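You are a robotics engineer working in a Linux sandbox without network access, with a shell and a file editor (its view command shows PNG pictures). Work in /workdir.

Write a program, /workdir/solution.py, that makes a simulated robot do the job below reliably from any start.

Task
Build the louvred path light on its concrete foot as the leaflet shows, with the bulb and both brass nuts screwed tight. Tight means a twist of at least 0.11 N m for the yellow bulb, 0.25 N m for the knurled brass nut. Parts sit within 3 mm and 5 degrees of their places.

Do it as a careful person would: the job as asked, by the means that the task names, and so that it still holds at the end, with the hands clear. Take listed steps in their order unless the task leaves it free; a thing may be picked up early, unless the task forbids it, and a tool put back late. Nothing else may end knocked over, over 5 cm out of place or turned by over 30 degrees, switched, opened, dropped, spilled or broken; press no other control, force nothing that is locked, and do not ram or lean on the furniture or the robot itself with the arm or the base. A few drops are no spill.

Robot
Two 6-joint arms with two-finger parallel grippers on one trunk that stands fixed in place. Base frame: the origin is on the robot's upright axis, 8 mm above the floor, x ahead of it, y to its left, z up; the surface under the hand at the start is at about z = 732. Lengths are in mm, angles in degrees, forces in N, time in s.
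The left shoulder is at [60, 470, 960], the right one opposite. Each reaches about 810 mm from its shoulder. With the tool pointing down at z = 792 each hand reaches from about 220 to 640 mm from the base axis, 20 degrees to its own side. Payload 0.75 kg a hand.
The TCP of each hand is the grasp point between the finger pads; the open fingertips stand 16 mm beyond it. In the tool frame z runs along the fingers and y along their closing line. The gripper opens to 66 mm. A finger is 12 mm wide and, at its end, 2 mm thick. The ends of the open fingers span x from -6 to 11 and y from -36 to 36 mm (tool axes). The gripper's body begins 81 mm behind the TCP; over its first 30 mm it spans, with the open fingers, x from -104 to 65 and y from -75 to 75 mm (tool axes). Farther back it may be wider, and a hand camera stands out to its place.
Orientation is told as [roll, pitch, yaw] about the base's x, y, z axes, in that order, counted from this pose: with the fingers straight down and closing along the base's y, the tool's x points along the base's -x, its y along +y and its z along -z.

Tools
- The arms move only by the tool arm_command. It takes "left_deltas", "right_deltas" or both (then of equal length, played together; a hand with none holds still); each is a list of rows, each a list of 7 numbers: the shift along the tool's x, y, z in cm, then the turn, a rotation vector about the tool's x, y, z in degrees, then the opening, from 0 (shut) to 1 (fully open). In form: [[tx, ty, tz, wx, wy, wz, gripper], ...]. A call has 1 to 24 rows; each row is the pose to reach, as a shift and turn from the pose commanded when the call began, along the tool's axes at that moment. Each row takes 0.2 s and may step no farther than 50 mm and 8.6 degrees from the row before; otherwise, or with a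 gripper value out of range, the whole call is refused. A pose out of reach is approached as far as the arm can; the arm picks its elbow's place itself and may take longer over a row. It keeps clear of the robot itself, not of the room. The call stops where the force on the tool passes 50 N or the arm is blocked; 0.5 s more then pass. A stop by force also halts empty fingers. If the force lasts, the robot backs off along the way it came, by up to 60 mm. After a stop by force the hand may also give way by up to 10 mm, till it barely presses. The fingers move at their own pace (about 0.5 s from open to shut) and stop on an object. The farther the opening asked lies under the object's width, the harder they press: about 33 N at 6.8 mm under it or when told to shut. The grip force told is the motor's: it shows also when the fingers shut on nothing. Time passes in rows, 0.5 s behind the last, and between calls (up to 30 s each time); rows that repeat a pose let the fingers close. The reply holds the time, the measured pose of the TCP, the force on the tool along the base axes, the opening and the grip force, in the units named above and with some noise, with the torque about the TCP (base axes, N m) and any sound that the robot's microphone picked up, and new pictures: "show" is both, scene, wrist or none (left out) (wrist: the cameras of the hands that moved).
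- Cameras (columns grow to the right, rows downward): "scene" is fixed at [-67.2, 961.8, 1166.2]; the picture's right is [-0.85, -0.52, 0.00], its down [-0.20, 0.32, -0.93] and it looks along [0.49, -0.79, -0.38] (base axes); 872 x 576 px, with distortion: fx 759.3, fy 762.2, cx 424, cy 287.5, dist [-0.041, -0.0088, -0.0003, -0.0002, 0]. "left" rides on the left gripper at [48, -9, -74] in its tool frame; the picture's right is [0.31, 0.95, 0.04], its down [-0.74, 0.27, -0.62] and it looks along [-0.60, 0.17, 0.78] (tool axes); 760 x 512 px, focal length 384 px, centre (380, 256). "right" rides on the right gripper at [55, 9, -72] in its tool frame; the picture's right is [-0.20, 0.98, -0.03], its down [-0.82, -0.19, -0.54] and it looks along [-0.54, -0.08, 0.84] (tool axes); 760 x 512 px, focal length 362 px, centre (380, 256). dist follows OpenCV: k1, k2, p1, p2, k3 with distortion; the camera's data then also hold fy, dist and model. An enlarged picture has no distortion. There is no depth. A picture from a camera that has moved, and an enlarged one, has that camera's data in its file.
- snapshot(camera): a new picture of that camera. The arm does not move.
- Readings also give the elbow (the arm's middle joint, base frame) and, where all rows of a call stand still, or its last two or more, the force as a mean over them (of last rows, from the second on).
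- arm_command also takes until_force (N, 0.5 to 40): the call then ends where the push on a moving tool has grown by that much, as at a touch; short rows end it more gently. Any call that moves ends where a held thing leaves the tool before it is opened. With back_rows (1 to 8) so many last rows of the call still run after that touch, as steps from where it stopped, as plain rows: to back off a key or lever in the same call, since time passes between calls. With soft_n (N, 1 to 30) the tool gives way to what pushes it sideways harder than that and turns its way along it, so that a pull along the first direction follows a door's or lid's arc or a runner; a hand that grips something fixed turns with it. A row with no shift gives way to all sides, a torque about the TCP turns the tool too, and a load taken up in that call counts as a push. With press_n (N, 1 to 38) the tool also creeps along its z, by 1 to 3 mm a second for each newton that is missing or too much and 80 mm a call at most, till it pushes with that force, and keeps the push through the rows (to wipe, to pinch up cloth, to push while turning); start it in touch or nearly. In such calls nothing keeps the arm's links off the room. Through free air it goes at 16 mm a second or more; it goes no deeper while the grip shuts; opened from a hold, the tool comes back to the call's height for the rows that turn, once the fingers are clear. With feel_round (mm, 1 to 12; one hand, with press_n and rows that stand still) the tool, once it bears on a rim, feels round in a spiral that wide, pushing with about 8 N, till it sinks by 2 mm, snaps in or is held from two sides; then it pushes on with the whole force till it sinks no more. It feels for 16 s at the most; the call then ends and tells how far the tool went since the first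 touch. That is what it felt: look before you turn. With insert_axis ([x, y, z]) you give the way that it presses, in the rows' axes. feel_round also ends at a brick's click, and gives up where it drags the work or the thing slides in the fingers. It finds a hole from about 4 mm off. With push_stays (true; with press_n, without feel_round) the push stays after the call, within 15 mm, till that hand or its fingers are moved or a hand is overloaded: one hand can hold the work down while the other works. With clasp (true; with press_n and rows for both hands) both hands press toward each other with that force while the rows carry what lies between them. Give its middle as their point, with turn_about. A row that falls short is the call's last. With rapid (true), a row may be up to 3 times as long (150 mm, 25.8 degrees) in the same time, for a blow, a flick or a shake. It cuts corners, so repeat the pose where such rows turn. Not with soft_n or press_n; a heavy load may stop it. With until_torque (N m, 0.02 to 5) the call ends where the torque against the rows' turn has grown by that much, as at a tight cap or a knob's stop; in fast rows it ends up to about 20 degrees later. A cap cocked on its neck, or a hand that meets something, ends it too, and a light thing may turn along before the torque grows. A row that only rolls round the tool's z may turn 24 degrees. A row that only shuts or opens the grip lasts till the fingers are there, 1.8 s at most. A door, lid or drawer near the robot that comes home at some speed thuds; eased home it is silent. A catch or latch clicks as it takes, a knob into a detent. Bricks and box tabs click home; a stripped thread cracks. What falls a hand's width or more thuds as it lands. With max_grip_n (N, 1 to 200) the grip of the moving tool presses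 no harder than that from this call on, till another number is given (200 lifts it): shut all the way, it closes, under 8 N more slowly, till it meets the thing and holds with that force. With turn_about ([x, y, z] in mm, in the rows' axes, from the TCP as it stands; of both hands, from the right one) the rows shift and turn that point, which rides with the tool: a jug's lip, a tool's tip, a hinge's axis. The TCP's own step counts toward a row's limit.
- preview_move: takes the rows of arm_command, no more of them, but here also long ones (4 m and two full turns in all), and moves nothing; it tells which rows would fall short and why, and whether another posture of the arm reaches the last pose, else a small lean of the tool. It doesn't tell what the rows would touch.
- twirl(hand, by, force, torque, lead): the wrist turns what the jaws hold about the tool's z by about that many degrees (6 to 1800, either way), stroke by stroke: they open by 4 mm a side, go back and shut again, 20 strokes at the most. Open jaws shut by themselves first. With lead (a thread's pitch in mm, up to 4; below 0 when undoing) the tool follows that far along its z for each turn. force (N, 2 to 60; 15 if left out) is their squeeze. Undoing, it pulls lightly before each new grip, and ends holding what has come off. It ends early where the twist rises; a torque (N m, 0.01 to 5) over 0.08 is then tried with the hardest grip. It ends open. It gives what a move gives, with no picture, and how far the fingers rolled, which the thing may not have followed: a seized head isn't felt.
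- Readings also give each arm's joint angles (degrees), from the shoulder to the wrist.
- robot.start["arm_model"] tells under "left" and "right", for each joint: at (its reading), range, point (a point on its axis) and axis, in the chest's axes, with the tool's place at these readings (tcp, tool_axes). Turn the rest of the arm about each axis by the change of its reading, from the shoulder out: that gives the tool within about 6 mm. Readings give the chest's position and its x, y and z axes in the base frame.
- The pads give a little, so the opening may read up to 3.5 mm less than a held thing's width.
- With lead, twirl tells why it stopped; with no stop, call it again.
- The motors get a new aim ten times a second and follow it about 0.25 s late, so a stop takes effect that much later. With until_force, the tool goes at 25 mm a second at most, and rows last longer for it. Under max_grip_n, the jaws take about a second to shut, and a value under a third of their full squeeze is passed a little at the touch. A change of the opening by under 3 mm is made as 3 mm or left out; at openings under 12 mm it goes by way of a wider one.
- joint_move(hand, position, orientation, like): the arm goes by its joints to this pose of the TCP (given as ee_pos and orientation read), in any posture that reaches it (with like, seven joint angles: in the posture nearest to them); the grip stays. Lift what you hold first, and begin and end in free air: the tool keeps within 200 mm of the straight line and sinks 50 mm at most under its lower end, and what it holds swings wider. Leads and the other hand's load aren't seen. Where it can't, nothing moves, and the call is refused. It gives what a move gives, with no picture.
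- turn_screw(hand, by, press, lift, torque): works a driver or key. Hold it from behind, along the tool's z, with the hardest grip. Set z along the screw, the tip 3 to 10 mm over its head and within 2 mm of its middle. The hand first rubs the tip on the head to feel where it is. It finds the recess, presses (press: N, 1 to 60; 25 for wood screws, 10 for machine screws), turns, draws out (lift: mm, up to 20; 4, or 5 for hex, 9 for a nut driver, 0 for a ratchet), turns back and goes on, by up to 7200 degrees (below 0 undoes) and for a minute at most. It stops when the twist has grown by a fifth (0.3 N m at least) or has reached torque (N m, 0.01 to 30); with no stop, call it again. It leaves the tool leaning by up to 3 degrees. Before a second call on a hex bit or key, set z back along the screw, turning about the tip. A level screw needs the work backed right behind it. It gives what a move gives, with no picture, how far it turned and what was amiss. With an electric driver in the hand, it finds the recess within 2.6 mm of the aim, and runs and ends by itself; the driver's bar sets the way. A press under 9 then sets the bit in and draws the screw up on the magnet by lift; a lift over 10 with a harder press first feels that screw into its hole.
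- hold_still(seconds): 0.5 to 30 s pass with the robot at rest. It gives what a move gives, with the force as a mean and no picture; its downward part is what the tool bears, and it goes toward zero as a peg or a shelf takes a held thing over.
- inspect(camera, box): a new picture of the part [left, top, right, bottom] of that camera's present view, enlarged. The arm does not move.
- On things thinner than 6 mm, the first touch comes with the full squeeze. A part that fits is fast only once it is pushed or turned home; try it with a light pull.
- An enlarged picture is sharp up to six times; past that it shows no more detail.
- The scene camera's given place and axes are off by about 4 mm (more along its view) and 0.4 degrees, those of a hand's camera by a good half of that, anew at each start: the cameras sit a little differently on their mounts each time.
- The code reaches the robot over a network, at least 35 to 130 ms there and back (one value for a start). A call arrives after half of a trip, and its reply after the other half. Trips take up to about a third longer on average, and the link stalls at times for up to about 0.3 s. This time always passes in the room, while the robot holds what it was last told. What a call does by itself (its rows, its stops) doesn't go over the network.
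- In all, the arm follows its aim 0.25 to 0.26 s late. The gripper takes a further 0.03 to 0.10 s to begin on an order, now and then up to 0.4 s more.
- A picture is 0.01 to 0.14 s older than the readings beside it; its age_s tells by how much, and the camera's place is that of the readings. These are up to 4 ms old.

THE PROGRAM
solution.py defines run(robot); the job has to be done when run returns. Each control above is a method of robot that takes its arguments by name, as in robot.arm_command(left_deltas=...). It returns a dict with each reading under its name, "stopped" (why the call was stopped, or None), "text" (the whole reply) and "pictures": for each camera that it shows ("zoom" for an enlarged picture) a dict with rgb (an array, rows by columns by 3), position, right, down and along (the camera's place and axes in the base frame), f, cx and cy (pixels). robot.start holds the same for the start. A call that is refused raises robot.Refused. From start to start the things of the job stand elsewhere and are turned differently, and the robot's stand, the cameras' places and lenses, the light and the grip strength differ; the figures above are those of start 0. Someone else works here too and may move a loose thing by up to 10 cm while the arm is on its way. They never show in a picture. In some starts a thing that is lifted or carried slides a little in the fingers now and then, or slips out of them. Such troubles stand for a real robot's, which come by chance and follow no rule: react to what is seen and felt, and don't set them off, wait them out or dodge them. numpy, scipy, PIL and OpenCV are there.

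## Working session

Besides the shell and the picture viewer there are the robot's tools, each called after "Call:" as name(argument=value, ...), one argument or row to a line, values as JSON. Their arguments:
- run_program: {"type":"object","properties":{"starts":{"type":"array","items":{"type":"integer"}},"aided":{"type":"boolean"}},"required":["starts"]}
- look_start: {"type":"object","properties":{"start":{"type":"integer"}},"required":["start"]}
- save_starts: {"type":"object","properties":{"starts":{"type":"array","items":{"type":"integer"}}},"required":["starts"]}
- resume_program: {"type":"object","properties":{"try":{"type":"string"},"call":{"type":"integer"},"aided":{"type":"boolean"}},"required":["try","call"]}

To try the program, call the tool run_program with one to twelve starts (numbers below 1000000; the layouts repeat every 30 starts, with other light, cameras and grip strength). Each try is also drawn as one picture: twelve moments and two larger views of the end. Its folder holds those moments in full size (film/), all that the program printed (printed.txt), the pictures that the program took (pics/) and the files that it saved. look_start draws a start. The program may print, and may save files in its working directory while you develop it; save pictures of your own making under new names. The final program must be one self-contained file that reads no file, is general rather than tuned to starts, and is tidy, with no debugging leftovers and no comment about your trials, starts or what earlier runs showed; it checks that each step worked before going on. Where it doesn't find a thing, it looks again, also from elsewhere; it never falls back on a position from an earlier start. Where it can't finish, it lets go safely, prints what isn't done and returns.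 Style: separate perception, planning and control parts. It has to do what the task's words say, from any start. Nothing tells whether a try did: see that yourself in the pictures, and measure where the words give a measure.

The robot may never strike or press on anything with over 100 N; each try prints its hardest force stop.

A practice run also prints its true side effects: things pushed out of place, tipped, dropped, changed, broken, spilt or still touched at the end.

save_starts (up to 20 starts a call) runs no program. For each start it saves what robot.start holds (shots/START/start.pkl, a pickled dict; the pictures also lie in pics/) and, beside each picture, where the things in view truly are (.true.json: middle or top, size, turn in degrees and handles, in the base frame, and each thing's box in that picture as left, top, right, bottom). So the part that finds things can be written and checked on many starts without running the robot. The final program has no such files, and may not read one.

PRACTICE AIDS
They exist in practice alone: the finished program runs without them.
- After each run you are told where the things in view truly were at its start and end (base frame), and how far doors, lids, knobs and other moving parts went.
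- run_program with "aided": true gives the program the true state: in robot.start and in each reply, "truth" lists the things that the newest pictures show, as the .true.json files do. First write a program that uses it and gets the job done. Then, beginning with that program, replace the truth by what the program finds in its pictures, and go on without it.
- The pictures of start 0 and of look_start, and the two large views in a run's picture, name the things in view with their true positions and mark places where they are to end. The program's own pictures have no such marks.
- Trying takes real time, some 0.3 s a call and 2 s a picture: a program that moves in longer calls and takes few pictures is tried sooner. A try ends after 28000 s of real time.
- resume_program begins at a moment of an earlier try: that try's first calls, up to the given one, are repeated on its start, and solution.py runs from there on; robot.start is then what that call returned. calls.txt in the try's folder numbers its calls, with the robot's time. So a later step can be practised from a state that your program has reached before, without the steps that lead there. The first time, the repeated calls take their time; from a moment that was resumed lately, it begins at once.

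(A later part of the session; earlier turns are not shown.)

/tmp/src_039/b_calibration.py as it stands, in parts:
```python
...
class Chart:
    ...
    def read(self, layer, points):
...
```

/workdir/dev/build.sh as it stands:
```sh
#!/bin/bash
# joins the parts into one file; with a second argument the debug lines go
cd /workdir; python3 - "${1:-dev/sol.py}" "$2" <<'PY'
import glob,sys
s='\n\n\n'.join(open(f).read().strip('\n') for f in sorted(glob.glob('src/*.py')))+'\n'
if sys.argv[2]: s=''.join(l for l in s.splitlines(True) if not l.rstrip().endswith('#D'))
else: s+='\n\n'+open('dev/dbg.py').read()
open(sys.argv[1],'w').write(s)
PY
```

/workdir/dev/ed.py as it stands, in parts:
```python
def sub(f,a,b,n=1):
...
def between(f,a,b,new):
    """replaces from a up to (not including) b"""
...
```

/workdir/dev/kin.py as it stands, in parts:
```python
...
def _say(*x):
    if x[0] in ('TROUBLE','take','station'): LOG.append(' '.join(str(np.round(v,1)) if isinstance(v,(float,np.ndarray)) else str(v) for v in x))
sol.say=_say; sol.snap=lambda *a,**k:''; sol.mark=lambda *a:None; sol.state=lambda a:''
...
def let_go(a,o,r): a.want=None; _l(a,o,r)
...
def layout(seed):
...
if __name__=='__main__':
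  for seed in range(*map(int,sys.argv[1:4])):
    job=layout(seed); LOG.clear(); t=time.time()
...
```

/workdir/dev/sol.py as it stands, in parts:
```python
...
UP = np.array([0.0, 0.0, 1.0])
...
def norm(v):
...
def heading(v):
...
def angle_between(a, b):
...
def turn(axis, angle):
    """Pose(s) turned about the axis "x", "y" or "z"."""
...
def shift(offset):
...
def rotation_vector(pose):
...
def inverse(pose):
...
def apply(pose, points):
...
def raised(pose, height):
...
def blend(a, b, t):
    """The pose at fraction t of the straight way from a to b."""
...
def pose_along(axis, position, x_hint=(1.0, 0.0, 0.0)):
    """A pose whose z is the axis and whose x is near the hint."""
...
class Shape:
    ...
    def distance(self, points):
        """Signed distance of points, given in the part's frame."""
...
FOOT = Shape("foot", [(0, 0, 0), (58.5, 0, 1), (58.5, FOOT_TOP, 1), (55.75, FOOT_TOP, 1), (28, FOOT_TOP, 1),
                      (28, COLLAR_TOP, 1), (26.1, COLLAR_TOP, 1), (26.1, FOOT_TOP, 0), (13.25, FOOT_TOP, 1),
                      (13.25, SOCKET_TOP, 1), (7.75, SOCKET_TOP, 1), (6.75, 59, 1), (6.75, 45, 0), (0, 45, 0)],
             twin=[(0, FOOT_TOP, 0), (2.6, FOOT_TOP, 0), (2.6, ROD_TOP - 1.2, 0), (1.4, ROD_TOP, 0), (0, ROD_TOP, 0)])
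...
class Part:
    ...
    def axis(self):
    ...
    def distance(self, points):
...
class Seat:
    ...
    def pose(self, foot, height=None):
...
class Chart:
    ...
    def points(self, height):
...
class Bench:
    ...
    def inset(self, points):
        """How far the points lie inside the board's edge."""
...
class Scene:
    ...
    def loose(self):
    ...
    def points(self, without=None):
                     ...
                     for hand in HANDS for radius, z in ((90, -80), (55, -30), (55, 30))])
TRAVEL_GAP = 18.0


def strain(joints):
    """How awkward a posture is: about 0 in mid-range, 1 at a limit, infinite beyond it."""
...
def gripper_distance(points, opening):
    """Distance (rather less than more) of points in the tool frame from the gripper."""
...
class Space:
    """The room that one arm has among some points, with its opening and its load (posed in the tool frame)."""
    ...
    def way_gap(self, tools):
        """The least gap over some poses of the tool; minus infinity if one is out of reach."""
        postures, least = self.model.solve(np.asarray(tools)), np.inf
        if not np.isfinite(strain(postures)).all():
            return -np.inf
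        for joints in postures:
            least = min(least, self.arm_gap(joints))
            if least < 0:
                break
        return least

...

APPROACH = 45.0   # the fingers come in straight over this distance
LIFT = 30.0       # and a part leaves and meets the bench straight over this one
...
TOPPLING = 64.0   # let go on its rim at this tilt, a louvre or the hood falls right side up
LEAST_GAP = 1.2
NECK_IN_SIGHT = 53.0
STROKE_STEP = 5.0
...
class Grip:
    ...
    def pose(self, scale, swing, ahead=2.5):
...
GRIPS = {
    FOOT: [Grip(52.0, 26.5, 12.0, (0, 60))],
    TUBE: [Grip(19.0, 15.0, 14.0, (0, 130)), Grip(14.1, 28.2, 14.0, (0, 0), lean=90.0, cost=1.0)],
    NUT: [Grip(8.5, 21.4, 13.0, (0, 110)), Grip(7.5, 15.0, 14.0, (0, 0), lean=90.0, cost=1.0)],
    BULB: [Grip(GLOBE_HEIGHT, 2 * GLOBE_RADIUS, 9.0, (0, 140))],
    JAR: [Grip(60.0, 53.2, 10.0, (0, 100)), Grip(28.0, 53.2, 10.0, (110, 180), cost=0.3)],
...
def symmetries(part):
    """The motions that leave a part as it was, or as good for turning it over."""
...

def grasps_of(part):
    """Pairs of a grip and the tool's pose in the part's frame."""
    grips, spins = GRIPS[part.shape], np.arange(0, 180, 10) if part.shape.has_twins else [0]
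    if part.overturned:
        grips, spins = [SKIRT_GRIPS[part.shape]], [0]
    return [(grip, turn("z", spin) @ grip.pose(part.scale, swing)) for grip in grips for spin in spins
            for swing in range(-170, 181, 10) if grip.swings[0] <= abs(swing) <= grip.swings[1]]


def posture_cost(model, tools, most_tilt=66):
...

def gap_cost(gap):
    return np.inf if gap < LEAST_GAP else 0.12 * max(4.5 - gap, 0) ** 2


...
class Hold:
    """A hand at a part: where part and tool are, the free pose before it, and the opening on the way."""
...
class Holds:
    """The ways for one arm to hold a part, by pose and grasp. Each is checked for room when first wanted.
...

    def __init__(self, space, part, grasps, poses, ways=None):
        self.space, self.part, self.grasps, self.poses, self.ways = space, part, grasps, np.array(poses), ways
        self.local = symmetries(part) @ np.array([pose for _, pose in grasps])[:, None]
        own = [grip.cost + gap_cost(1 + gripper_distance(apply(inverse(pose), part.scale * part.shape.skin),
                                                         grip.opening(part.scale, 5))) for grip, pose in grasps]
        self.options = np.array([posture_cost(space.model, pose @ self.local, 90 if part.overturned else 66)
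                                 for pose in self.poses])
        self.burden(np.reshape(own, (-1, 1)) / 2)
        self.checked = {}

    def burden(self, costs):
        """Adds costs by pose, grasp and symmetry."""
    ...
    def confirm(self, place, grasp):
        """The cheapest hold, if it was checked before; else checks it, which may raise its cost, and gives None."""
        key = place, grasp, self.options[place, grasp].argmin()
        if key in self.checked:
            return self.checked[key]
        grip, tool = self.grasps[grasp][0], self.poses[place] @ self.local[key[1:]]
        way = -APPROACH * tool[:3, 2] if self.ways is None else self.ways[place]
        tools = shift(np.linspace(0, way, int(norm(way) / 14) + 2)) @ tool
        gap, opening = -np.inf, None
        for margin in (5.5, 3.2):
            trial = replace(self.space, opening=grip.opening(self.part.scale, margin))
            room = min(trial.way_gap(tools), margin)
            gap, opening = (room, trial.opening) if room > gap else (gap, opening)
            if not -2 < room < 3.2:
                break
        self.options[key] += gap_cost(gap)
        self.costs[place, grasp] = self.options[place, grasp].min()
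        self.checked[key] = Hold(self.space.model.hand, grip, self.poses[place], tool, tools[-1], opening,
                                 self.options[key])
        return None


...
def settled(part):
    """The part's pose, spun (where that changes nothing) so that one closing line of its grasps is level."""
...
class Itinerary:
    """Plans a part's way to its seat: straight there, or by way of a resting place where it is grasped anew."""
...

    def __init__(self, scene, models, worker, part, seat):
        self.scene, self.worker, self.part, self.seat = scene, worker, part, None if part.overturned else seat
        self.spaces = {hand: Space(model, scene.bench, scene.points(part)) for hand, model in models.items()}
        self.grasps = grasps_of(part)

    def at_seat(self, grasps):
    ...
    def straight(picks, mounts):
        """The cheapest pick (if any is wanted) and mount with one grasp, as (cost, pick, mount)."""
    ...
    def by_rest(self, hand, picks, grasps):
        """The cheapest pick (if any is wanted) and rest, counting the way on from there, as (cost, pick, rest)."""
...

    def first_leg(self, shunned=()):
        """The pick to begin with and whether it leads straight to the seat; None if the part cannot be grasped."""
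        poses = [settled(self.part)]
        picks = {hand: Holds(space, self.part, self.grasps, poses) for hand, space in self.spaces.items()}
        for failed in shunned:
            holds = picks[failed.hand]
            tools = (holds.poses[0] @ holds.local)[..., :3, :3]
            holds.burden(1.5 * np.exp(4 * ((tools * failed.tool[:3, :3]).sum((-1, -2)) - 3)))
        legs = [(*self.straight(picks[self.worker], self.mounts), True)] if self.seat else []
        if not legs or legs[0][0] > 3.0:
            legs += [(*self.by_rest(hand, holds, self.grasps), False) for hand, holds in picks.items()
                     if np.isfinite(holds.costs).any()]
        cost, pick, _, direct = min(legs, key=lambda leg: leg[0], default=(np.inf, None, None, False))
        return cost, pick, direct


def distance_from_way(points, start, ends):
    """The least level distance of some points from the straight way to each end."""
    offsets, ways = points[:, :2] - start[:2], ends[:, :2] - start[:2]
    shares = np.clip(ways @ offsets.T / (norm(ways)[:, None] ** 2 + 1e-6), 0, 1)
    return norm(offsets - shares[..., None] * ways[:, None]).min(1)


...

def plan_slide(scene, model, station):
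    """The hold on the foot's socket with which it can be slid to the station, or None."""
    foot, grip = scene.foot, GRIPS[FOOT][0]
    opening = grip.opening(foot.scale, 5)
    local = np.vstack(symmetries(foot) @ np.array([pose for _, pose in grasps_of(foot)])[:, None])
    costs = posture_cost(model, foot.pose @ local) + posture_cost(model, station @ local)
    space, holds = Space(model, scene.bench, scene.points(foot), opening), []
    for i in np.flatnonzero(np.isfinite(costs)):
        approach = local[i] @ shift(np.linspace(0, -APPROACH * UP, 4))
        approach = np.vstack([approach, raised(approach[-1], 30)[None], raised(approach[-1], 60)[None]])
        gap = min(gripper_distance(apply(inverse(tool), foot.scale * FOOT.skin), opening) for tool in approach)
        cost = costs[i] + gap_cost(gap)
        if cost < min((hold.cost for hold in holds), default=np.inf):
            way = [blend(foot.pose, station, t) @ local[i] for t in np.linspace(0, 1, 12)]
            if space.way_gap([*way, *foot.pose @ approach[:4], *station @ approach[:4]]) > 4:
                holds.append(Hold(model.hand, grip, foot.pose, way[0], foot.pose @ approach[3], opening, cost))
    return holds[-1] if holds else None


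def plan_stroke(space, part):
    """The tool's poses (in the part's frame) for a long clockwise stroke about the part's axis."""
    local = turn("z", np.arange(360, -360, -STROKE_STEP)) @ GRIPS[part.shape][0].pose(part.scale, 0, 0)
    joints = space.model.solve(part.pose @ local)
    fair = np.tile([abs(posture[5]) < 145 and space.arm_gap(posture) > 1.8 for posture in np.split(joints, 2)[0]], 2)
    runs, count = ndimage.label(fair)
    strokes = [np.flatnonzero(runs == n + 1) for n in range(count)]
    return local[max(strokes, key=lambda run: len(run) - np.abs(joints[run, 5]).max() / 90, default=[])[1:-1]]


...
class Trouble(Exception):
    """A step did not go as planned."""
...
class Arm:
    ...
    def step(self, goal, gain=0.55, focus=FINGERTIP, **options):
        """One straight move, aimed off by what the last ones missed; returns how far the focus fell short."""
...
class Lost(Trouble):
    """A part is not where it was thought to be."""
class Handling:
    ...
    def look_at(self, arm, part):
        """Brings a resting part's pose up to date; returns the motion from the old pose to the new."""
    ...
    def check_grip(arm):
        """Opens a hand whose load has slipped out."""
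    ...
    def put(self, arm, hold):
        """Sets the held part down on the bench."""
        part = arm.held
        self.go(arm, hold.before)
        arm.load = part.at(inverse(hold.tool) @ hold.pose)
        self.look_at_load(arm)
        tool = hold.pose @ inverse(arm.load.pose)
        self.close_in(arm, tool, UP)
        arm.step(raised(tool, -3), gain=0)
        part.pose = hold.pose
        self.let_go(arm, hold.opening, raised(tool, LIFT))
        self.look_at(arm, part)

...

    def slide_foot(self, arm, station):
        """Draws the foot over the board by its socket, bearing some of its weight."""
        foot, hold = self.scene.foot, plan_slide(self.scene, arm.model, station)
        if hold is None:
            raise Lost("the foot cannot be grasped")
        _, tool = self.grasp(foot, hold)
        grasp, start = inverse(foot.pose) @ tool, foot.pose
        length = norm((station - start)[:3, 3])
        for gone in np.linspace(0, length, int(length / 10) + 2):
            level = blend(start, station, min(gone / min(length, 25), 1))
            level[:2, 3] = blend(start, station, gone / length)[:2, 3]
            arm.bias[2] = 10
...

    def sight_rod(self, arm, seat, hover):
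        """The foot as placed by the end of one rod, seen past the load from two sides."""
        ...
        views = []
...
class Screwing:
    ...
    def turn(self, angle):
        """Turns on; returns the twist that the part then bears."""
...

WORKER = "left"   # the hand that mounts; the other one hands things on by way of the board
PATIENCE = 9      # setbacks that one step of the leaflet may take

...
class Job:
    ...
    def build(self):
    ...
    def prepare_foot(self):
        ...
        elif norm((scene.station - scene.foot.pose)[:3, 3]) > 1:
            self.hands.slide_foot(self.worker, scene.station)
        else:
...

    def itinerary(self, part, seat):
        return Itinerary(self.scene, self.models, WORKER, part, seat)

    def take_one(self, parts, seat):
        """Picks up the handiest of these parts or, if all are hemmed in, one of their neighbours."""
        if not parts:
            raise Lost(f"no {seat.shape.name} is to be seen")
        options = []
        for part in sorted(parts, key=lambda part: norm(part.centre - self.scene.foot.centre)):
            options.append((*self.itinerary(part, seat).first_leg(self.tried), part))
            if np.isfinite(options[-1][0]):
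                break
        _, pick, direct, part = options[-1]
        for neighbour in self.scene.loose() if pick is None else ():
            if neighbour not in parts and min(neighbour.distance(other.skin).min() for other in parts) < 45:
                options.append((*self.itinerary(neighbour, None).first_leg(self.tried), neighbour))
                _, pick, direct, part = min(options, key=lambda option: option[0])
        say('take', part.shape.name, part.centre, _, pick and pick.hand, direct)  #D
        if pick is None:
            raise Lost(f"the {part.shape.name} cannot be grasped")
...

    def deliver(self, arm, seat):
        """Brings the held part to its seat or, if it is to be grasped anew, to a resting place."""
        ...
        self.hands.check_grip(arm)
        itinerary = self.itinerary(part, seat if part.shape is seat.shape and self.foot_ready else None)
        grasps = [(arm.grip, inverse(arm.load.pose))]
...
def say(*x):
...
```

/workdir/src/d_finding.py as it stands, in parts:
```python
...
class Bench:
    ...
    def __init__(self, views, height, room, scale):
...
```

```bash
cd /workdir && cp -r src /tmp/src_before_slide && sed -n 1,99p src/a_geometry.py && cat dev/ed.py && sed -n 1,140p src/d_finding.py
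```

```text
"""Builds the louvred path light with two soft-jointed arms.

Parts of this file: geometry and kinematics, perception, planning, control, the job.
Lengths are in mm and angles in degrees; a pose is a 4 x 4 matrix in the base frame.
"""
import itertools
from collections import namedtuple
from dataclasses import dataclass, field, replace
from functools import cached_property

import cv2
import numpy as np
from scipy import ndimage
from scipy.spatial import ConvexHull, cKDTree
from scipy.spatial.transform import Rotation

# =====================================================================================
# Geometry and kinematics
# =====================================================================================

HANDS = ("left", "right")
UP = np.array([0.0, 0.0, 1.0])


def unit(v):
    return v / np.maximum(np.linalg.norm(v, axis=-1, keepdims=True), 1e-12)


def norm(v):
    return np.linalg.norm(v, axis=-1)


def heading(v):
    return np.degrees(np.arctan2(v[..., 1], v[..., 0]))


def angle_between(a, b):
    return np.degrees(np.arccos(np.clip((unit(a) * unit(b)).sum(-1), -1, 1)))


def turn(axis, angle):
    """Pose(s) turned about the axis "x", "y" or "z"."""
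    a = np.radians(np.asarray(angle, float))
    i, j = {"x": (1, 2), "y": (2, 0), "z": (0, 1)}[axis]
    pose = np.tile(np.eye(4), a.shape + (1, 1))
    pose[..., i, i] = pose[..., j, j] = np.cos(a)
    pose[..., j, i] = np.sin(a)
    pose[..., i, j] = -np.sin(a)
    return pose


def shift(offset):
    offset = np.asarray(offset, float)
    pose = np.tile(np.eye(4), offset.shape[:-1] + (1, 1))
    pose[..., :3, 3] = offset
    return pose


def make_pose(rotation, position):
    pose = shift(position)
    pose[..., :3, :3] = rotation
    return pose


def twist(step):
    """Pose from a shift and a rotation vector."""
    return make_pose(Rotation.from_rotvec(step[3:], degrees=True).as_matrix(), step[:3])


def rotation_vector(pose):
    return Rotation.from_matrix(pose[..., :3, :3]).as_rotvec(degrees=True)


def inverse(pose):
    return np.linalg.inv(pose)


def apply(pose, points):
    return np.asarray(points, float) @ pose[:3, :3].T + pose[:3, 3]


def raised(pose, height):
    return shift(UP * height) @ pose


def blend(a, b, t):
    """The pose at fraction t of the straight way from a to b."""
    partial = Rotation.from_rotvec(t * rotation_vector(inverse(a) @ b), degrees=True).as_matrix()
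    return make_pose(a[:3, :3] @ partial, (1 - t) * a[:3, 3] + t * b[:3, 3])


def pose_along(axis, position, x_hint=(1.0, 0.0, 0.0)):
    """A pose whose z is the axis and whose x is near the hint."""
    z = unit(np.asarray(axis, float))
    y = np.cross(z, x_hint)
    y = unit(y if norm(y) > 0.1 else np.cross(z, np.roll(x_hint, 1)))
    return make_pose(np.column_stack([np.cross(y, z), y, z]), position)


def sub(f,a,b,n=1):
    import glob
    f=glob.glob(f'/workdir/src/{f}*')[0] if '/' not in f else f
    s=open(f).read(); assert a in s,(f,a); open(f,'w').write(s.replace(a,b,n))
def between(f,a,b,new):
    """replaces from a up to (not including) b"""
    import glob
    f=glob.glob(f'/workdir/src/{f}*')[0] if '/' not in f else f
    s=open(f).read(); i=s.index(a); j=s.index(b,i+1) if b else len(s); open(f,'w').write(s[:i]+new+s[j:])
# =====================================================================================
# Perception: finding the parts and the bench
# =====================================================================================

CONVINCING = {FOOT: 0.42, HOOD: 0.42, RING: 0.45, BULB: 0.4, JAR: 0.36, TUBE: 0.38, NUT: 0.38, ROD_END: 0.3}


def log_colours(view):
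    """Red, green and blue on a log scale, with the grey of the fingers as white balance."""
    logs = np.log(view.levels[0].astype(np.float32) + 8)
    grey = np.median(np.vstack([logs[~view.clear][::50], np.zeros(3, np.float32)]), 0)
    return cv2.split(logs - (grey - grey.mean()))


def darkness(red, green, blue):
    return -(red + green + blue) / 3


def paleness(red, green, blue):
    return -2 * np.minimum(np.hypot(red - green, green - blue), 0.3)


def whiteness(red, green, blue):
    return paleness(red, green, blue) + 0.5 * (blue - np.median(blue[::8, ::8]))


def yellowness(red, green, blue):
    return np.maximum(np.minimum(red, green) - blue, 0.35) / 2


def woodiness(red, green, blue):
    return np.clip((red - green) / 0.15, -1, 1) * (green - blue > 0.08)


def edginess(red, green, blue):
    lines = blur(np.abs(blur(green, 0.7) - blur(green, 2.0)), 0.8)
    return lines / (lines + 0.04)


def cue_volume(views, cue, chart, heights, known=()):
    """The views' mean cue over the chart at each height, leaving out what the known parts cover."""
    total = np.zeros((len(heights), *chart.shape, 2), np.float32)
    for view in views:
        seen = view.clear.astype(np.uint8)
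        for part in known:
            if (apply(inverse(view.pose), part.centre)[2]) > part.size:
                cv2.fillConvexPoly(seen, cv2.convexHull(view.project(part.skin).astype(np.int32)), 0)
        seen = cv2.erode(seen, None, iterations=2)
        image = np.dstack([cue(*log_colours(view)) * seen, seen]).astype(np.float32)
        for layer, height in zip(total, heights):
            layer += chart.warp(view, image, height)
    usual = np.divide(*total.mean((0, 1, 2), np.float64))
    return (total[..., 0] + 0.5 * float(usual)) / (total[..., 1] + 0.5)


def peaks(layer, spacing, count):
    """Cells of the highest local maxima."""
    cells = np.argwhere((layer == ndimage.maximum_filter(layer, spacing)) & (layer > 0))
    return cells[np.argsort(-layer[tuple(cells.T)])[:count]]


def find_board(views, height, scale):
    """The pose of the board's top, with its long side along y."""
    chart = Chart(1)
    wood = cue_volume(views, woodiness, chart, [height])[0]

    def best_at(angle):
        frame = shift(np.r_[chart.CORNER + chart.EXTENT / 2, height]) @ turn("z", angle) @ shift([-400, -600, 0])
        onto = (shift(np.r_[-chart.CORNER, 0]) @ frame)[np.ix_([1, 0], [1, 0, 3])]
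        squared = cv2.warpAffine(wood, onto, (1200, 800), flags=cv2.WARP_INVERSE_MAP)
        cover = cv2.blur(squared, tuple(int(n * scale / 2) * 2 + 1 for n in BOARD_SIZE[1::-1]))
        return cover.max(), angle, frame @ shift([*np.unravel_index(cover.argmax(), cover.shape), 0])

    rough = max(map(best_at, np.arange(-60, 61, 3)))[1]
    return max(map(best_at, rough + np.arange(-3, 3, 0.2)))[2]


def find_leaflet(points, table):
    """The slanted leaflet among the room's points: a pose at its lower edge (z is its normal), and its width."""
    points = points[(points[:, 2] > table + 15) & (points[:, 0] > 520) & (points[:, 0] < 1100) & (points[:, 1] < 560)]
    a, b, c = points[np.random.default_rng(0).integers(len(points), size=(3, 600))]
    normals = unit(np.cross(b - a, c - a))
    close = (np.abs(((points - a[:, None]) * normals[:, None]).sum(2)) < 3) & (norm(normals[:, :2]) > 0.5)[:, None]
    sheet = points[close[close.sum(1).argmax()]]
    normal = np.linalg.svd(sheet - sheet.mean(0))[2][2]
    normal *= np.sign(normal[2])
    pose = pose_along(normal, sheet.mean(0), UP)
    low, high = np.percentile(apply(inverse(pose), sheet)[:, 1], [1, 99])
    width = max(high - low + 30, 830 - (high - low))
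    return pose @ shift([(table - pose[2, 3]) / pose[2, 0], (low + high) / 2, 0]), width


class Bench:
    """What stays put: the table, the board with its pegs, the leaflet and the things around."""

    def __init__(self, views, height, room, scale):
        self.scale, self.top, self.table = scale, height, height - scale * BOARD_SIZE[2]
        self.board = find_board(views, height, scale)
        self.half = scale * BOARD_SIZE[:2] / 2
        self.fixtures = [Part(shape, self.board @ shift([scale * x, scale * y, 0]), scale)
                         for shape, x, y in BOARD_FIXTURES]
        self.leaflet, width = find_leaflet(room, self.table)
        sheet = apply(self.leaflet, lattice(np.arange(0, 320, 8), np.arange(-width / 2, width / 2, 8), [0]))
        rim = np.vstack([lattice(np.linspace(-1, 1, 100), [-1, 1], [0]),
                         lattice([-1, 1], np.linspace(-1, 1, 220), [0])])
        self.clutter = room[(room[:, 2] > height + 25) & (self.inset(room) < -60) & (room[:, 0] > 300)]
        self.points = np.vstack([sheet, apply(self.board, rim * np.r_[self.half, 0])]
                                + [fixture.skin for fixture in self.fixtures])

    def inset(self, points):
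        """How far the points lie inside the board's edge."""
        return (self.half - np.abs((points[..., :2] - self.board[:2, 3]) @ self.board[:2, :2])).min(-1)

    def ground(self, points):
        return np.where(self.inset(points) > -1, self.top, self.table)


@dataclass
class Scene:
    """What is known of the work: the bench, all parts, and the seat of each that is mounted."""
    bench: Bench
    parts: list
    mounted: dict = field(default_factory=dict)
    station: np.ndarray = None  # where the foot is to stand

    @property
    def foot(self):
        return next(part for part in self.parts if part.shape is FOOT)

    def loose(self):
        return [part for part in self.parts if part not in self.mounted and part.shape is not FOOT]

    def missing(self, shape):
        return max(KIT[shape] - sum(part.shape is shape for part in self.parts), 0)

    def height_of(self, part, side=0):
        """How high a part is on the lamp: in its middle, or at the hole for one rod."""
        return self.foot.local(part.point(0, side))[2]

    def besides(self, part):
```

```bash
cd /workdir/dev && export OMP_NUM_THREADS=1 && python3 - <<'E'
from ed import *
between('f','def plan_slide(','def plan_stroke(','''def sliding_hold(scene, model, goal):
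    """The hold on the foot's socket with which it can be slid to the goal, or None."""
    foot, grip = scene.foot, GRIPS[FOOT][0]
    opening = grip.opening(foot.scale, 5)
    local = np.vstack(symmetries(foot) @ np.array([pose for _, pose in grasps_of(foot, 5)])[:, None])
    costs = posture_cost(model, foot.pose @ local) + posture_cost(model, goal @ local)
    space, holds = Space(model, scene.bench, scene.points(foot), opening), []
    for i in np.flatnonzero(np.isfinite(costs)):
        approach = local[i] @ shift(np.linspace(0, -APPROACH * UP, 4))
        approach = np.vstack([approach, raised(approach[-1], 30)[None], raised(approach[-1], 60)[None]])
        gap = min(gripper_distance(apply(inverse(tool), foot.scale * FOOT.skin), opening) for tool in approach)
        cost = costs[i] + gap_cost(gap)
        if cost < min((hold.cost for hold in holds), default=np.inf):
            way = [blend(foot.pose, goal, t) @ local[i] for t in np.linspace(0, 1, 12)]
            if space.way_gap([*way, *foot.pose @ approach[:4], *goal @ approach[:4]]) > 4:
                holds.append(Hold(model.hand, grip, foot.pose, way[0], foot.pose @ approach[3], opening, cost))
    return holds[-1] if holds else None


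def plan_slide(scene, models):
    """A hold and a goal for sliding the foot to its station or, failing that, with a turn or a part of the way."""
    start, station = scene.foot.pose[:3, 3], scene.station
    for share, spin, model in itertools.product((1, 0.7, 0.45), (0, -15, 15, -30, 30, -45, 45), models):
        goal = shift((1 - share) * (start - station[:3, 3]) * [1, 1, 0]) @ station @ turn("z", spin)
        if scene.bench.inset(goal[:3, 3]) > 20 and (hold := sliding_hold(scene, model, goal)):
            return hold, goal
    return None, None


''')
sub('f','''def grasps_of(part):
    """Pairs of a grip and the tool's pose in the part's frame."""''','''def grasps_of(part, step=10):
    """Pairs of a grip and the tool's pose in the part's frame."""''')
sub('f','for swing in range(-170, 181, 10)','for swing in range(-170, 181, step)')
between('h','    def slide_foot(','    def sight_rod(','''    def slide_foot(self):
        """Draws the foot over the board by its socket, bearing some of its weight."""
        hold, goal = plan_slide(self.scene, [arm.model for arm in self.arms.values()])
        if hold is None:
            raise Lost("the foot cannot be grasped")
        foot = self.scene.foot
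        say('slide', hold.hand, goal[:3, 3], rotation_vector(goal @ inverse(foot.pose)))  #D
        arm, tool = self.grasp(foot, hold)
        grasp, start = inverse(foot.pose) @ tool, foot.pose
        length = norm((goal - start)[:3, 3])
        upright = pose_along(UP, np.r_[start[:2, 3], goal[2, 3]], start[:3, 0])
        for share in np.linspace(0, 1, int(max(length / 10, angle_between(start[:3, 0], goal[:3, 0]) / 4)) + 2):
            lean = inverse(upright) @ blend(start, upright, min(share * max(length / 25, 1), 1))
            arm.bias[2] = 10
            arm.step(blend(upright, goal, share) @ lean @ grasp)
        arm.bias = np.zeros(6)
        arm.step(arm.tool, gain=0)
        foot.pose = shift(np.r_[(arm.tool - goal @ grasp)[:2, 3], 0]) @ goal
        self.let_go(arm, hold.opening, arm.tool @ shift(-APPROACH * UP))
        self.look_at(arm, foot)

''')
sub('i','self.hands.slide_foot(self.worker, scene.station)','self.hands.slide_foot()')
sub('/workdir/dev/kin.py',"('TROUBLE','take','station')","('TROUBLE','take','station','slide')")
s=open('kin.py').read()
s=s.replace("for seed in range(*map(int,sys.argv[1:4])):","for seed in (map(int,sys.argv[2:]) if sys.argv[1]=='s' else range(*map(int,sys.argv[1:4]))):")
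open('kin.py','w').write(s)
E
./build.sh; (python3 kin.py s 31 37 47 51 > a.txt & python3 kin.py s 56 64 79 76 > b.txt; wait); cat a.txt b.txt; for s in 31 37 47 51 56 64 79 76; do echo $s; grep slide /tmp/kin$s.txt; done
```

```text
31 ok 27s takes 19 ['70', '275', '275'] []
37 ok 23s takes 20 ['70', '275', '275'] []
47 ok 32s takes 23 ['70', '275', '275'] []
51 FAIL the foot cannot be grasped 26s takes 1 [] ['the foot cannot be grasped', 'the foot cannot be grasped', 'the foot cannot be grasped', 'the foot cannot be grasped']
56 ok 22s takes 19 ['70', '275', '275'] []
64 ok 21s takes 21 ['70', '275', '275'] []
79 ok 19s takes 15 ['70', '275', '275'] []
76 FAIL the tube cannot be grasped 36s takes 22 ['70'] ['the tube cannot be grasped', 'the tube cannot be grasped', 'the tube cannot be grasped', 'the tube cannot be grasped']
31
slide left [455.2 164.9 743.2] [-0.1  0.  -0. ]
37
slide right [402.7 180.3 743. ] [ 3.9 -9.8 30.1]
47
slide right [494.7  48.  754. ] [ -2.6 -10.1   0.2]
slide left [458.9 134.2 754. ] [ 0.  0. -0.]
51
56
slide left [457.6 173.6 750.3] [  2.4 -10.3  30.1]
64
slide left [456.9 288.  743.2] [ -0.1   0.  -15. ]
79
slide left [447.2 250.  758.5] [-0.1  0.  -0. ]
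76
slide left [436.6 203.3 744.8] [  0.1   0.1 -15. ]
```

```bash
cd /workdir/dev && export OMP_NUM_THREADS=1 && cat > t3.py <<'E'
from kin import *
import pickle
sol.PATIENCE=1
for seed in map(int,sys.argv[1:]):
    job=layout(seed)
    try: job.build()
    except Exception as e: print(seed,e)
    sc=job.scene
    if not job.to_do: continue
    for p in sc.loose():
      if p.shape is job.to_do[0].shape:
        print('  ',p.shape.name,apply(inverse(sc.bench.board),p.centre).round(1),p.axis.round(2),[(round(norm((p.centre-SHOULDER[h])[:2])),round((heading(p.axis)-heading(p.centre-SHOULDER[h])+90)%180-90)) for h in HANDS])
        G=grasps_of(p,5)
        for h,m in job.models.items():
          out=[]
          for yaw in (0,-15,15,-30,30):
            pose=shift(p.centre)@turn('z',yaw)@shift(-p.centre)@settled(p)
            L=symmetries(p)@np.array([g for _,g in G])[:,None]
            T=pose@L; c=posture_cost(m,T,80); best=(-99,)
            for i,j in np.argwhere(np.isfinite(c)):
                sp=Space(m,sc.bench,sc.points(p),G[i][0].opening(p.scale,3.2))
                g=sp.gap(T[i,j])
                if g>best[0]: g=min(g,sp.way_gap([T[i,j],T[i,j]@shift(-45*UP)]))
                if g>best[0]: best=(round(float(g),1),int(angle_between(T[i,j,:3,2],-UP)),round(float(c[i,j]),1),G[i][0].height)
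            out.append((yaw,int(np.isfinite(c).sum()),best))
          print('     ',h,out)
E
(python3 t3.py 76 1 57 69 16 > a.txt & python3 t3.py 9 65 38 41 53 > b.txt; wait); cat a.txt b.txt
```

```text
76 the tube cannot be grasped
   tube [172.6 -19.9  -4.3] [-1.    0.03 -0.02] [(685, 32), (799, -46)]
      left [(0, 55, (-0.1, 40, 1.6, 19.0)), (-15, 56, (1.5, 35, 1.6, 19.0)), (15, 58, (-0.9, 38, 1.7, 19.0)), (-30, 52, (2.3, 35, 1.5, 19.0)), (30, 61, (-2.0, 31, 1.7, 19.0))]
      right [(0, 0, (-99,)), (-15, 0, (-99,)), (15, 0, (-99,)), (-30, 0, (-99,)), (30, 0, (-99,))]
1 the tube cannot be grasped
   tube [173.5 -20.   -4.3] [-0.99 -0.13 -0.02] [(698, 33), (899, -38)]
      left [(0, 39, (-0.3, 34, 1.8, 19.0)), (-15, 44, (2.0, 40, 1.8, 19.0)), (15, 34, (-2.4, 33, 2.0, 19.0)), (-30, 31, (1.5, 40, 1.8, 19.0)), (30, 48, (-2.5, 36, 1.8, 19.0))]
      right [(0, 0, (-99,)), (-15, 0, (-99,)), (15, 0, (-99,)), (-30, 0, (-99,)), (30, 0, (-99,))]
57 the tube cannot be grasped
   tube [166.5 -19.2  -4.1] [-0.94  0.35 -0.02] [(763, 25), (663, -57)]
      left [(0, 0, (-99,)), (-15, 0, (-99,)), (15, 0, (-99,)), (-30, 0, (-99,)), (30, 0, (-99,))]
      right [(0, 94, (0.3, 21, 1.7, 19.0)), (-15, 92, (-1.5, 30, 1.3, 19.0)), (15, 89, (1.7, 40, 1.6, 19.0)), (-30, 97, (-1.5, 30, 1.2, 19.0)), (30, 89, (3.2, 25, 2.0, 19.0))]
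69 the tube cannot be grasped
   tube [166.5 -19.2  -4.1] [-0.96  0.27 -0.02] [(759, 29), (678, -53)]
      left [(0, 0, (-99,)), (-15, 0, (-99,)), (15, 0, (-99,)), (-30, 0, (-99,)), (30, 0, (-99,))]
      right [(0, 71, (-0.4, 34, 1.7, 19.0)), (-15, 77, (-1.5, 30, 1.8, 19.0)), (15, 74, (-0.0, 25, 1.8, 19.0)), (-30, 78, (-1.5, 30, 1.4, 19.0)), (30, 70, (2.9, 30, 2.0, 19.0))]
16 the tube cannot be grasped
   tube [ 140.7 -132.8   14.6] [ 0. -0. -1.] [(774, -29), (772, 76)]
      left [(0, 0, (-99,)), (-15, 0, (-99,)), (15, 0, (-99,)), (-30, 0, (-99,)), (30, 0, (-99,))]
      right [(0, 0, (-99,)), (-15, 0, (-99,)), (15, 0, (-99,)), (-30, 0, (-99,)), (30, 0, (-99,))]
9 the jar cannot be grasped
   jar [238.7  -2.9  16. ] [ 0.99 -0.11  0.  ] [(790, 31), (783, -42)]
      left [(0, 0, (-99,)), (-15, 0, (-99,)), (15, 0, (-99,)), (-30, 0, (-99,)), (30, 0, (-99,))]
      right [(0, 0, (-99,)), (-15, 0, (-99,)), (15, 0, (-99,)), (-30, 0, (-99,)), (30, 0, (-99,))]
65 the jar cannot be grasped
   jar [249.3  -3.1  16.7] [1.   0.01 0.  ] [(776, 35), (817, -37)]
      left [(0, 0, (-99,)), (-15, 0, (-99,)), (15, 0, (-99,)), (-30, 0, (-99,)), (30, 0, (-99,))]
      right [(0, 0, (-99,)), (-15, 0, (-99,)), (15, 0, (-99,)), (-30, 0, (-99,)), (30, 0, (-99,))]
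38 the bulb cannot be grasped
   bulb [-88.8   2.5  17.4] [ 0.03  1.   -0.01] [(430, -53), (748, 25)]
      left [(0, 322, (-0.7, 30, 0.8, 37.3)), (-15, 317, (-1.4, 55, 1.0, 37.3)), (15, 313, (0.3, 21, 1.6, 37.3)), (-30, 305, (-1.8, 44, 0.7, 37.3)), (30, 304, (2.8, 21, 0.9, 37.3))]
      right [(0, 0, (-99,)), (-15, 0, (-99,)), (15, 0, (-99,)), (-30, 0, (-99,)), (30, 0, (-99,))]
41 the tube cannot be grasped
   tube [-173.6 -134.7   -4.6] [0.99 0.15 0.01] [(491, 71), (559, -56)]
      left [(0, 382, (1.0, 15, 0.5, 19.0)), (-15, 397, (1.4, 15, 0.4, 19.0)), (15, 346, (1.2, 15, 0.5, 19.0)), (-30, 397, (1.8, 15, 0.4, 19.0)), (30, 353, (1.5, 15, 0.6, 19.0))]
      right [(0, 261, (0.2, 21, 1.5, 19.0)), (-15, 250, (0.3, 15, 0.7, 19.0)), (15, 261, (0.6, 18, 1.2, 19.0)), (-30, 259, (1.8, 15, 0.9, 19.0)), (30, 262, (1.0, 15, 1.2, 19.0))]
   tube [-170.4 -156.8   -4.5] [ 0.98  0.21 -0.02] [(513, 74), (542, -52)]
      left [(0, 341, (1.2, 15, 1.0, 19.0)), (-15, 346, (1.4, 15, 1.0, 19.0)), (15, 326, (1.5, 15, 1.1, 19.0)), (-30, 358, (1.4, 15, 0.9, 19.0)), (30, 333, (2.3, 18, 0.8, 19.0))]
      right [(0, 292, (1.2, 15, 0.5, 19.0)), (-15, 301, (1.4, 15, 0.5, 19.0)), (15, 295, (1.5, 15, 0.4, 19.0)), (-30, 272, (1.4, 15, 0.5, 19.0)), (30, 282, (2.3, 23, 0.7, 19.0))]
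53 the nut cannot be grasped
   nut [-159.1  -43.1   -3.9] [-0.    0.01 -1.  ] [(462, -28), (597, 28)]
      left [(0, 523, (2.7, 24, 0.5, 8.5)), (-15, 519, (2.7, 25, 0.5, 8.5)), (15, 527, (2.7, 24, 0.5, 8.5)), (-30, 519, (2.7, 25, 0.5, 8.5)), (30, 526, (2.8, 24, 0.5, 8.5))]
      right [(0, 234, (2.7, 25, 0.8, 8.5)), (-15, 236, (2.7, 25, 0.8, 8.5)), (15, 232, (2.7, 24, 0.8, 8.5)), (-30, 236, (2.7, 25, 0.8, 8.5)), (30, 231, (2.8, 24, 1.1, 8.5))]
```

```bash
cd /workdir/dev && export OMP_NUM_THREADS=1 && sed -n 140,175p ../src/d_finding.py && python3 - <<'E'
from ed import *
sub('e','TRAVEL_GAP = 18.0\n','TRAVEL_GAP = 18.0\nLEAST_GAP = 1.2\nGRAZING = -1.0  # the soft arm yields to a touch this deep\n')
sub('e','''            if least < 0:
                break''','''            if least < GRAZING:
                break''')
sub('f','LEAST_GAP = 1.2\n','')
sub('f','''def gap_cost(gap):
    return np.inf if gap < LEAST_GAP else''','''def gap_cost(gap, least=LEAST_GAP):
    return np.inf if gap < least else''')
sub('f','''    def __init__(self, space, part, grasps, poses, ways=None):
        self.space, self.part, self.grasps, self.poses, self.ways = space, part, grasps, np.array(poses), ways
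''','''    def __init__(self, space, part, grasps, poses, ways=None, least_gap=LEAST_GAP):
        self.space, self.part, self.grasps, self.poses, self.ways = space, part, grasps, np.array(poses), ways
        self.least_gap = least_gap
''')
sub('f','''            if not -2 < room < 3.2:
                break
        self.options[key] += gap_cost(gap)''','''            if not self.least_gap - 3.2 < room < 3.2:
                break
        self.options[key] += gap_cost(gap, self.least_gap)''')
sub('f','''    def __init__(self, scene, models, worker, part, seat):
        self.scene, self.worker, self.part, self.seat = scene, worker, part, None if part.overturned else seat
        self.spaces = {hand: Space(model, scene.bench, scene.points(part)) for hand, model in models.items()}
        self.grasps = grasps_of(part)
''','''    def __init__(self, scene, models, part, seat, grazing=False):
        self.scene, self.part, self.seat = scene, part, None if part.overturned else seat
        self.spaces = {hand: Space(model, scene.bench, scene.points(part)) for hand, model in models.items()}
        self.grasps, self.least_gap = (grasps_of(part, 5), GRAZING) if grazing else (grasps_of(part), LEAST_GAP)
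''')
sub('f','self.worker','WORKER',99)
sub('f','APPROACH = 45.0 ','WORKER = "left"   # the hand that mounts; the other one hands things on by way of the board\nAPPROACH = 45.0 ')
sub('i','''WORKER = "left"   # the hand that mounts; the other one hands things on by way of the board
PATIENCE = 9      #''','PATIENCE = 9  #')
between('f','    def first_leg(','def distance_from_way','''    def first_leg(self, shunned):
        """The pick to begin with (None if the part cannot be grasped), and whether it leads straight to the seat."""
        picks = {hand: Holds(space, self.part, self.grasps, [settled(self.part)], least_gap=self.least_gap)
                 for hand, space in self.spaces.items()}
        for failed in shunned:
            holds = picks[failed.hand]
            tools = (holds.poses[0] @ holds.local)[..., :3, :3]
            holds.burden(1.5 * np.exp(4 * ((tools * failed.tool[:3, :3]).sum((-1, -2)) - 3)))
        legs = [(*self.straight(picks[WORKER], self.mounts), True)] if self.seat else []
        if not legs or legs[0][0] > 3.0:
            legs += [(*self.by_rest(hand, holds, self.grasps), False) for hand, holds in picks.items()
                     if np.isfinite(holds.costs).any()]
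        _, pick, _, direct = min(legs, key=lambda leg: leg[0], default=(np.inf, None, None, False))
        return pick, direct


def plan_pick(scene, models, parts, seat, shunned):
    """The handiest of these parts, its pick, and whether that leads straight to the seat; or None.

    If all are hemmed in, a neighbour is to be cleared away; if that is no help, the fingers may graze something.
    """
    def spacing(other):
        return min(other.distance(part.skin).min() for part in parts)

    def first_of(candidates, surroundings, goal):
        legs = ((part, *Itinerary(surroundings, models, part, goal, grazing).first_leg(shunned)) for part in candidates)
        return next((leg for leg in legs if leg[1]), None)

    parts = sorted(parts, key=lambda part: norm(part.centre - scene.foot.centre))
    neighbours = sorted((other for other in scene.loose() if other not in parts and spacing(other) < 45), key=spacing)
    cleared = replace(scene, parts=[part for part in scene.parts if part not in neighbours])
    for grazing in (False, True):
        leg = first_of(parts, scene, seat)
        if not leg and neighbours and first_of(parts, cleared, seat):
            leg = first_of(neighbours, scene, None)
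        if leg:
            return leg
    return None


''')
between('i','    def itinerary(','    def deliver(','''    def take_one(self, parts, seat):
        """Picks up one of these parts, or what is in their way."""
        if not parts:
            raise Lost(f"no {seat.shape.name} is to be seen")
        if len(self.tried) > 2 * PATIENCE:
            raise Trouble(f"no grasp of the {parts[0].shape.name} leads on")
        leg = plan_pick(self.scene, self.models, parts, seat, self.tried)
        if leg is None:
            raise Lost(f"the {parts[0].shape.name} cannot be grasped")
        part, pick, direct = leg
        say('take', part.shape.name, part.centre, pick.cost, pick.hand, direct)  #D
        self.tried.append(pick)
        self.wants_rest = not direct
        self.hands.pick(part, pick)

''')
sub('i','self.itinerary(part, seat if part.shape is seat.shape and self.foot_ready else None)','Itinerary(self.scene, self.models, part, seat if due else None)')
sub('i','''        part = arm.held
        self.hands.check_grip(arm)''','''        part, due = arm.held, arm.held.shape is seat.shape and self.foot_ready
        self.hands.check_grip(arm)''')
E
./build.sh; (python3 kin.py s 76 1 57 69 > a.txt & python3 kin.py s 38 41 53 16 > b.txt; wait); cat a.txt b.txt
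```

```text
    def besides(self, part):
        return [other for other in self.parts if other is not part]

    def screens(self, part, unless=()):
        """The parts that may hide this one."""
        return [other for other in self.besides(part)
                if other.shape is not JAR and other not in unless and norm(other.centre - part.centre) < 220]

    def lamp(self):
        """The foot with its plates and what is above them as riders, and the parts that may hide them."""
        foot, plates, crown = self.foot, [], []
        for part in sorted(self.mounted, key=lambda part: self.mounted[part].height):
            if part.shape.has_twins:
                plates, crown = plates + [part], []
            elif part.shape in (TUBE, NUT):
                crown.append(part)
        riders = tuple(part.at(inverse(foot.pose) @ part.pose) for part in plates + crown)
        return replace(foot, riders=riders), self.screens(foot, plates + crown)

    def move_lamp(self, motion):
        for part in (self.foot, *self.mounted):
            part.pose = motion @ part.pose

    def points(self, without=None):
        return np.vstack([self.bench.points, self.bench.clutter] + [part.skin for part in self.besides(without)])


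GOOD_AGREEMENT = 0.5
FAIR_AGREEMENT = 0.4
LAMP_AGREEMENT = 0.2
ON_BOARD = (6, 6, 0.7, 0.5, 0.5, 8)
ODD_TILTS = {FOOT: (), RING: (20, 160, 172, 180), HOOD: (20, 142, 150, 158)}  # how they may lie after a fall
KIT = {HOOD: 1, RING: 2, FOOT: 1, BULB: 1, JAR: 1, NUT: 2, TUBE: 6}
CUES = {HOOD: darkness, RING: darkness, FOOT: paleness, BULB: yellowness, JAR: edginess, NUT: yellowness,
        TUBE: whiteness}

76 ok 38s takes 18 ['70', '275', '275'] []
1 ok 26s takes 17 ['70', '275', '275'] []
57 ok 90s takes 24 ['70', '275', '275'] []
69 ok 25s takes 21 ['70', '275', '275'] []
38 ok 18s takes 16 ['70', '275', '275'] []
41 ok 51s takes 14 ['70', '275', '275'] []
53 ok 25s takes 16 ['70', '275', '275'] []
16 FAIL the tube cannot be grasped 18s takes 11 ['70'] ['the tube cannot be grasped', 'the tube cannot be grasped', 'the tube cannot be grasped', 'the tube cannot be grasped']
```

```bash
cd /workdir/dev && export OMP_NUM_THREADS=1 && pgrep -af 'kin.py' ; diff -rq /tmp/src_before_slide ../src; grep -n "def plan_pick\|def plan_slide\|def sliding_hold" ../src/*.py; ./build.sh; (timeout 540 python3 kin.py 100 200 2 > a.txt & timeout 540 python3 kin.py 101 200 2 > b.txt; wait); cat a.txt b.txt | wc -l; cat a.txt b.txt | grep -v "\[\]$" | cut -c1-220
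```

```text
Files /tmp/src_before_slide/e_paths.py and ../src/e_paths.py differ
Files /tmp/src_before_slide/f_grasps.py and ../src/f_grasps.py differ
Files /tmp/src_before_slide/h_handling.py and ../src/h_handling.py differ
Files /tmp/src_before_slide/i_job.py and ../src/i_job.py differ
../src/f_grasps.py:272:def plan_pick(scene, models, parts, seat, shunned):
../src/f_grasps.py:324:def sliding_hold(scene, model, goal):
../src/f_grasps.py:343:def plan_slide(scene, models):
43
106 FAIL no grasp of the hood leads on 45s takes 35 ['70'] ['no grasp of the hood leads on']
110 FAIL the foot cannot be grasped 131s takes 0 [] ['the foot cannot be grasped', 'the foot cannot be grasped', 'the foot cannot be grasped', 'the foot cannot be grasped']
112 FAIL the tube cannot be grasped 17s takes 11 ['70'] ['the tube cannot be grasped', 'the tube cannot be grasped', 'the tube cannot be grasped', 'the tube cannot be grasped']
116 FAIL the tube cannot be grasped 15s takes 10 ['70'] ['the tube cannot be grasped', 'the tube cannot be grasped', 'the tube cannot be grasped', 'the tube cannot be grasped']
118 FAIL the foot cannot be grasped 9s takes 1 [] ['the foot cannot be grasped', 'the foot cannot be grasped', 'the foot cannot be grasped', 'the foot cannot be grasped']
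139 FAIL the tube cannot be grasped 31s takes 12 ['70'] ['the tube cannot be grasped', 'the tube cannot be grasped', 'the tube cannot be grasped', 'the tube cannot be grasped']
141 FAIL the foot cannot be grasped 9s takes 1 [] ['the foot cannot be grasped', 'the foot cannot be grasped', 'the foot cannot be grasped', 'the foot cannot be grasped']
```

```bash
cd /workdir/dev && export OMP_NUM_THREADS=1 && tail -12 /tmp/kin106.txt; timeout 500 python3 kv.py 106 110 112 116 118 139 141 2>&1 | cut -c1-420
```

```text
take hood [570.4 -78.5 766.7] 2.6 right False
take hood [570.4 -78.5 766.7] 2.8 right False
take hood [570.4 -78.5 766.7] 3.0 right False
take hood [570.4 -78.5 766.7] 3.4 right False
take hood [570.4 -78.5 766.7] 3.4 right False
take hood [570.4 -78.5 766.7] 3.4 right False
take hood [570.4 -78.5 766.7] 3.7 right False
take hood [570.4 -78.5 766.7] 3.9 right False
take hood [570.4 -78.5 766.7] 4.4 right False
take hood [570.4 -78.5 766.7] 4.6 right False
take hood [570.4 -78.5 766.7] 4.4 right False
TROUBLE no grasp of the hood leads on106 FAIL no grasp of the hood leads on 3 foot [411.75 135.58 814.62] [0. 0. 1.] -76 [411.75 135.58 743.22] [(array([570.38, -78.48,  23.45]), array([0., 0., 1.]), np.float64(103.0))]
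110 FAIL the foot cannot be grasped 13 foot [574.07  77.63 815.34] [-0. -0.  1.] -37 [459.8  287.95 744.78] [(array([384.53, 208.83,  27.92]), array([-0.02,  0.  ,  1.  ]), np.float64(111.0))]
112 FAIL the tube cannot be grasped 4 foot [379.16  82.47 813.64] [0. 0. 1.] -108 [379.16  82.47 743.03] [(array([715.14, 136.81,   2.96]), array([ 0.01, -0.01,  1.  ]), np.float64(-91.0))]
116 FAIL the tube cannot be grasped 4 foot [484.16 280.12 820.18] [0. 0. 1.] -71 [484.16 280.12 749.13] [(array([693.53, -22.61,  14.69]), array([-0.,  0.,  1.]), np.float64(41.0))]
118 FAIL the foot cannot be grasped 13 foot [666.94  15.67 819.33] [-0. -0.  1.] -4 [443.92  93.57 750.34] [(array([552.75, 157.04,  17.09]), array([ 0.8 , -0.6 , -0.04]), np.float64(138.0))]
139 FAIL the tube cannot be grasped 4 foot [497.27 161.33 822.05] [0. 0. 1.] 52 [497.27 161.33 754.44] [(array([611.31,  82.38,  14.22]), array([ 0., -0., -1.]), np.float64(29.0))]
141 FAIL the foot cannot be grasped 13 foot [683.77 -58.01 817.58] [ 0.18 -0.03  0.98] 69 [528.51 206.78 750.34] [(array([441.94,  23.23,  16.96]), array([ 0.11, -0.99, -0.02]), np.float64(59.0))]
```

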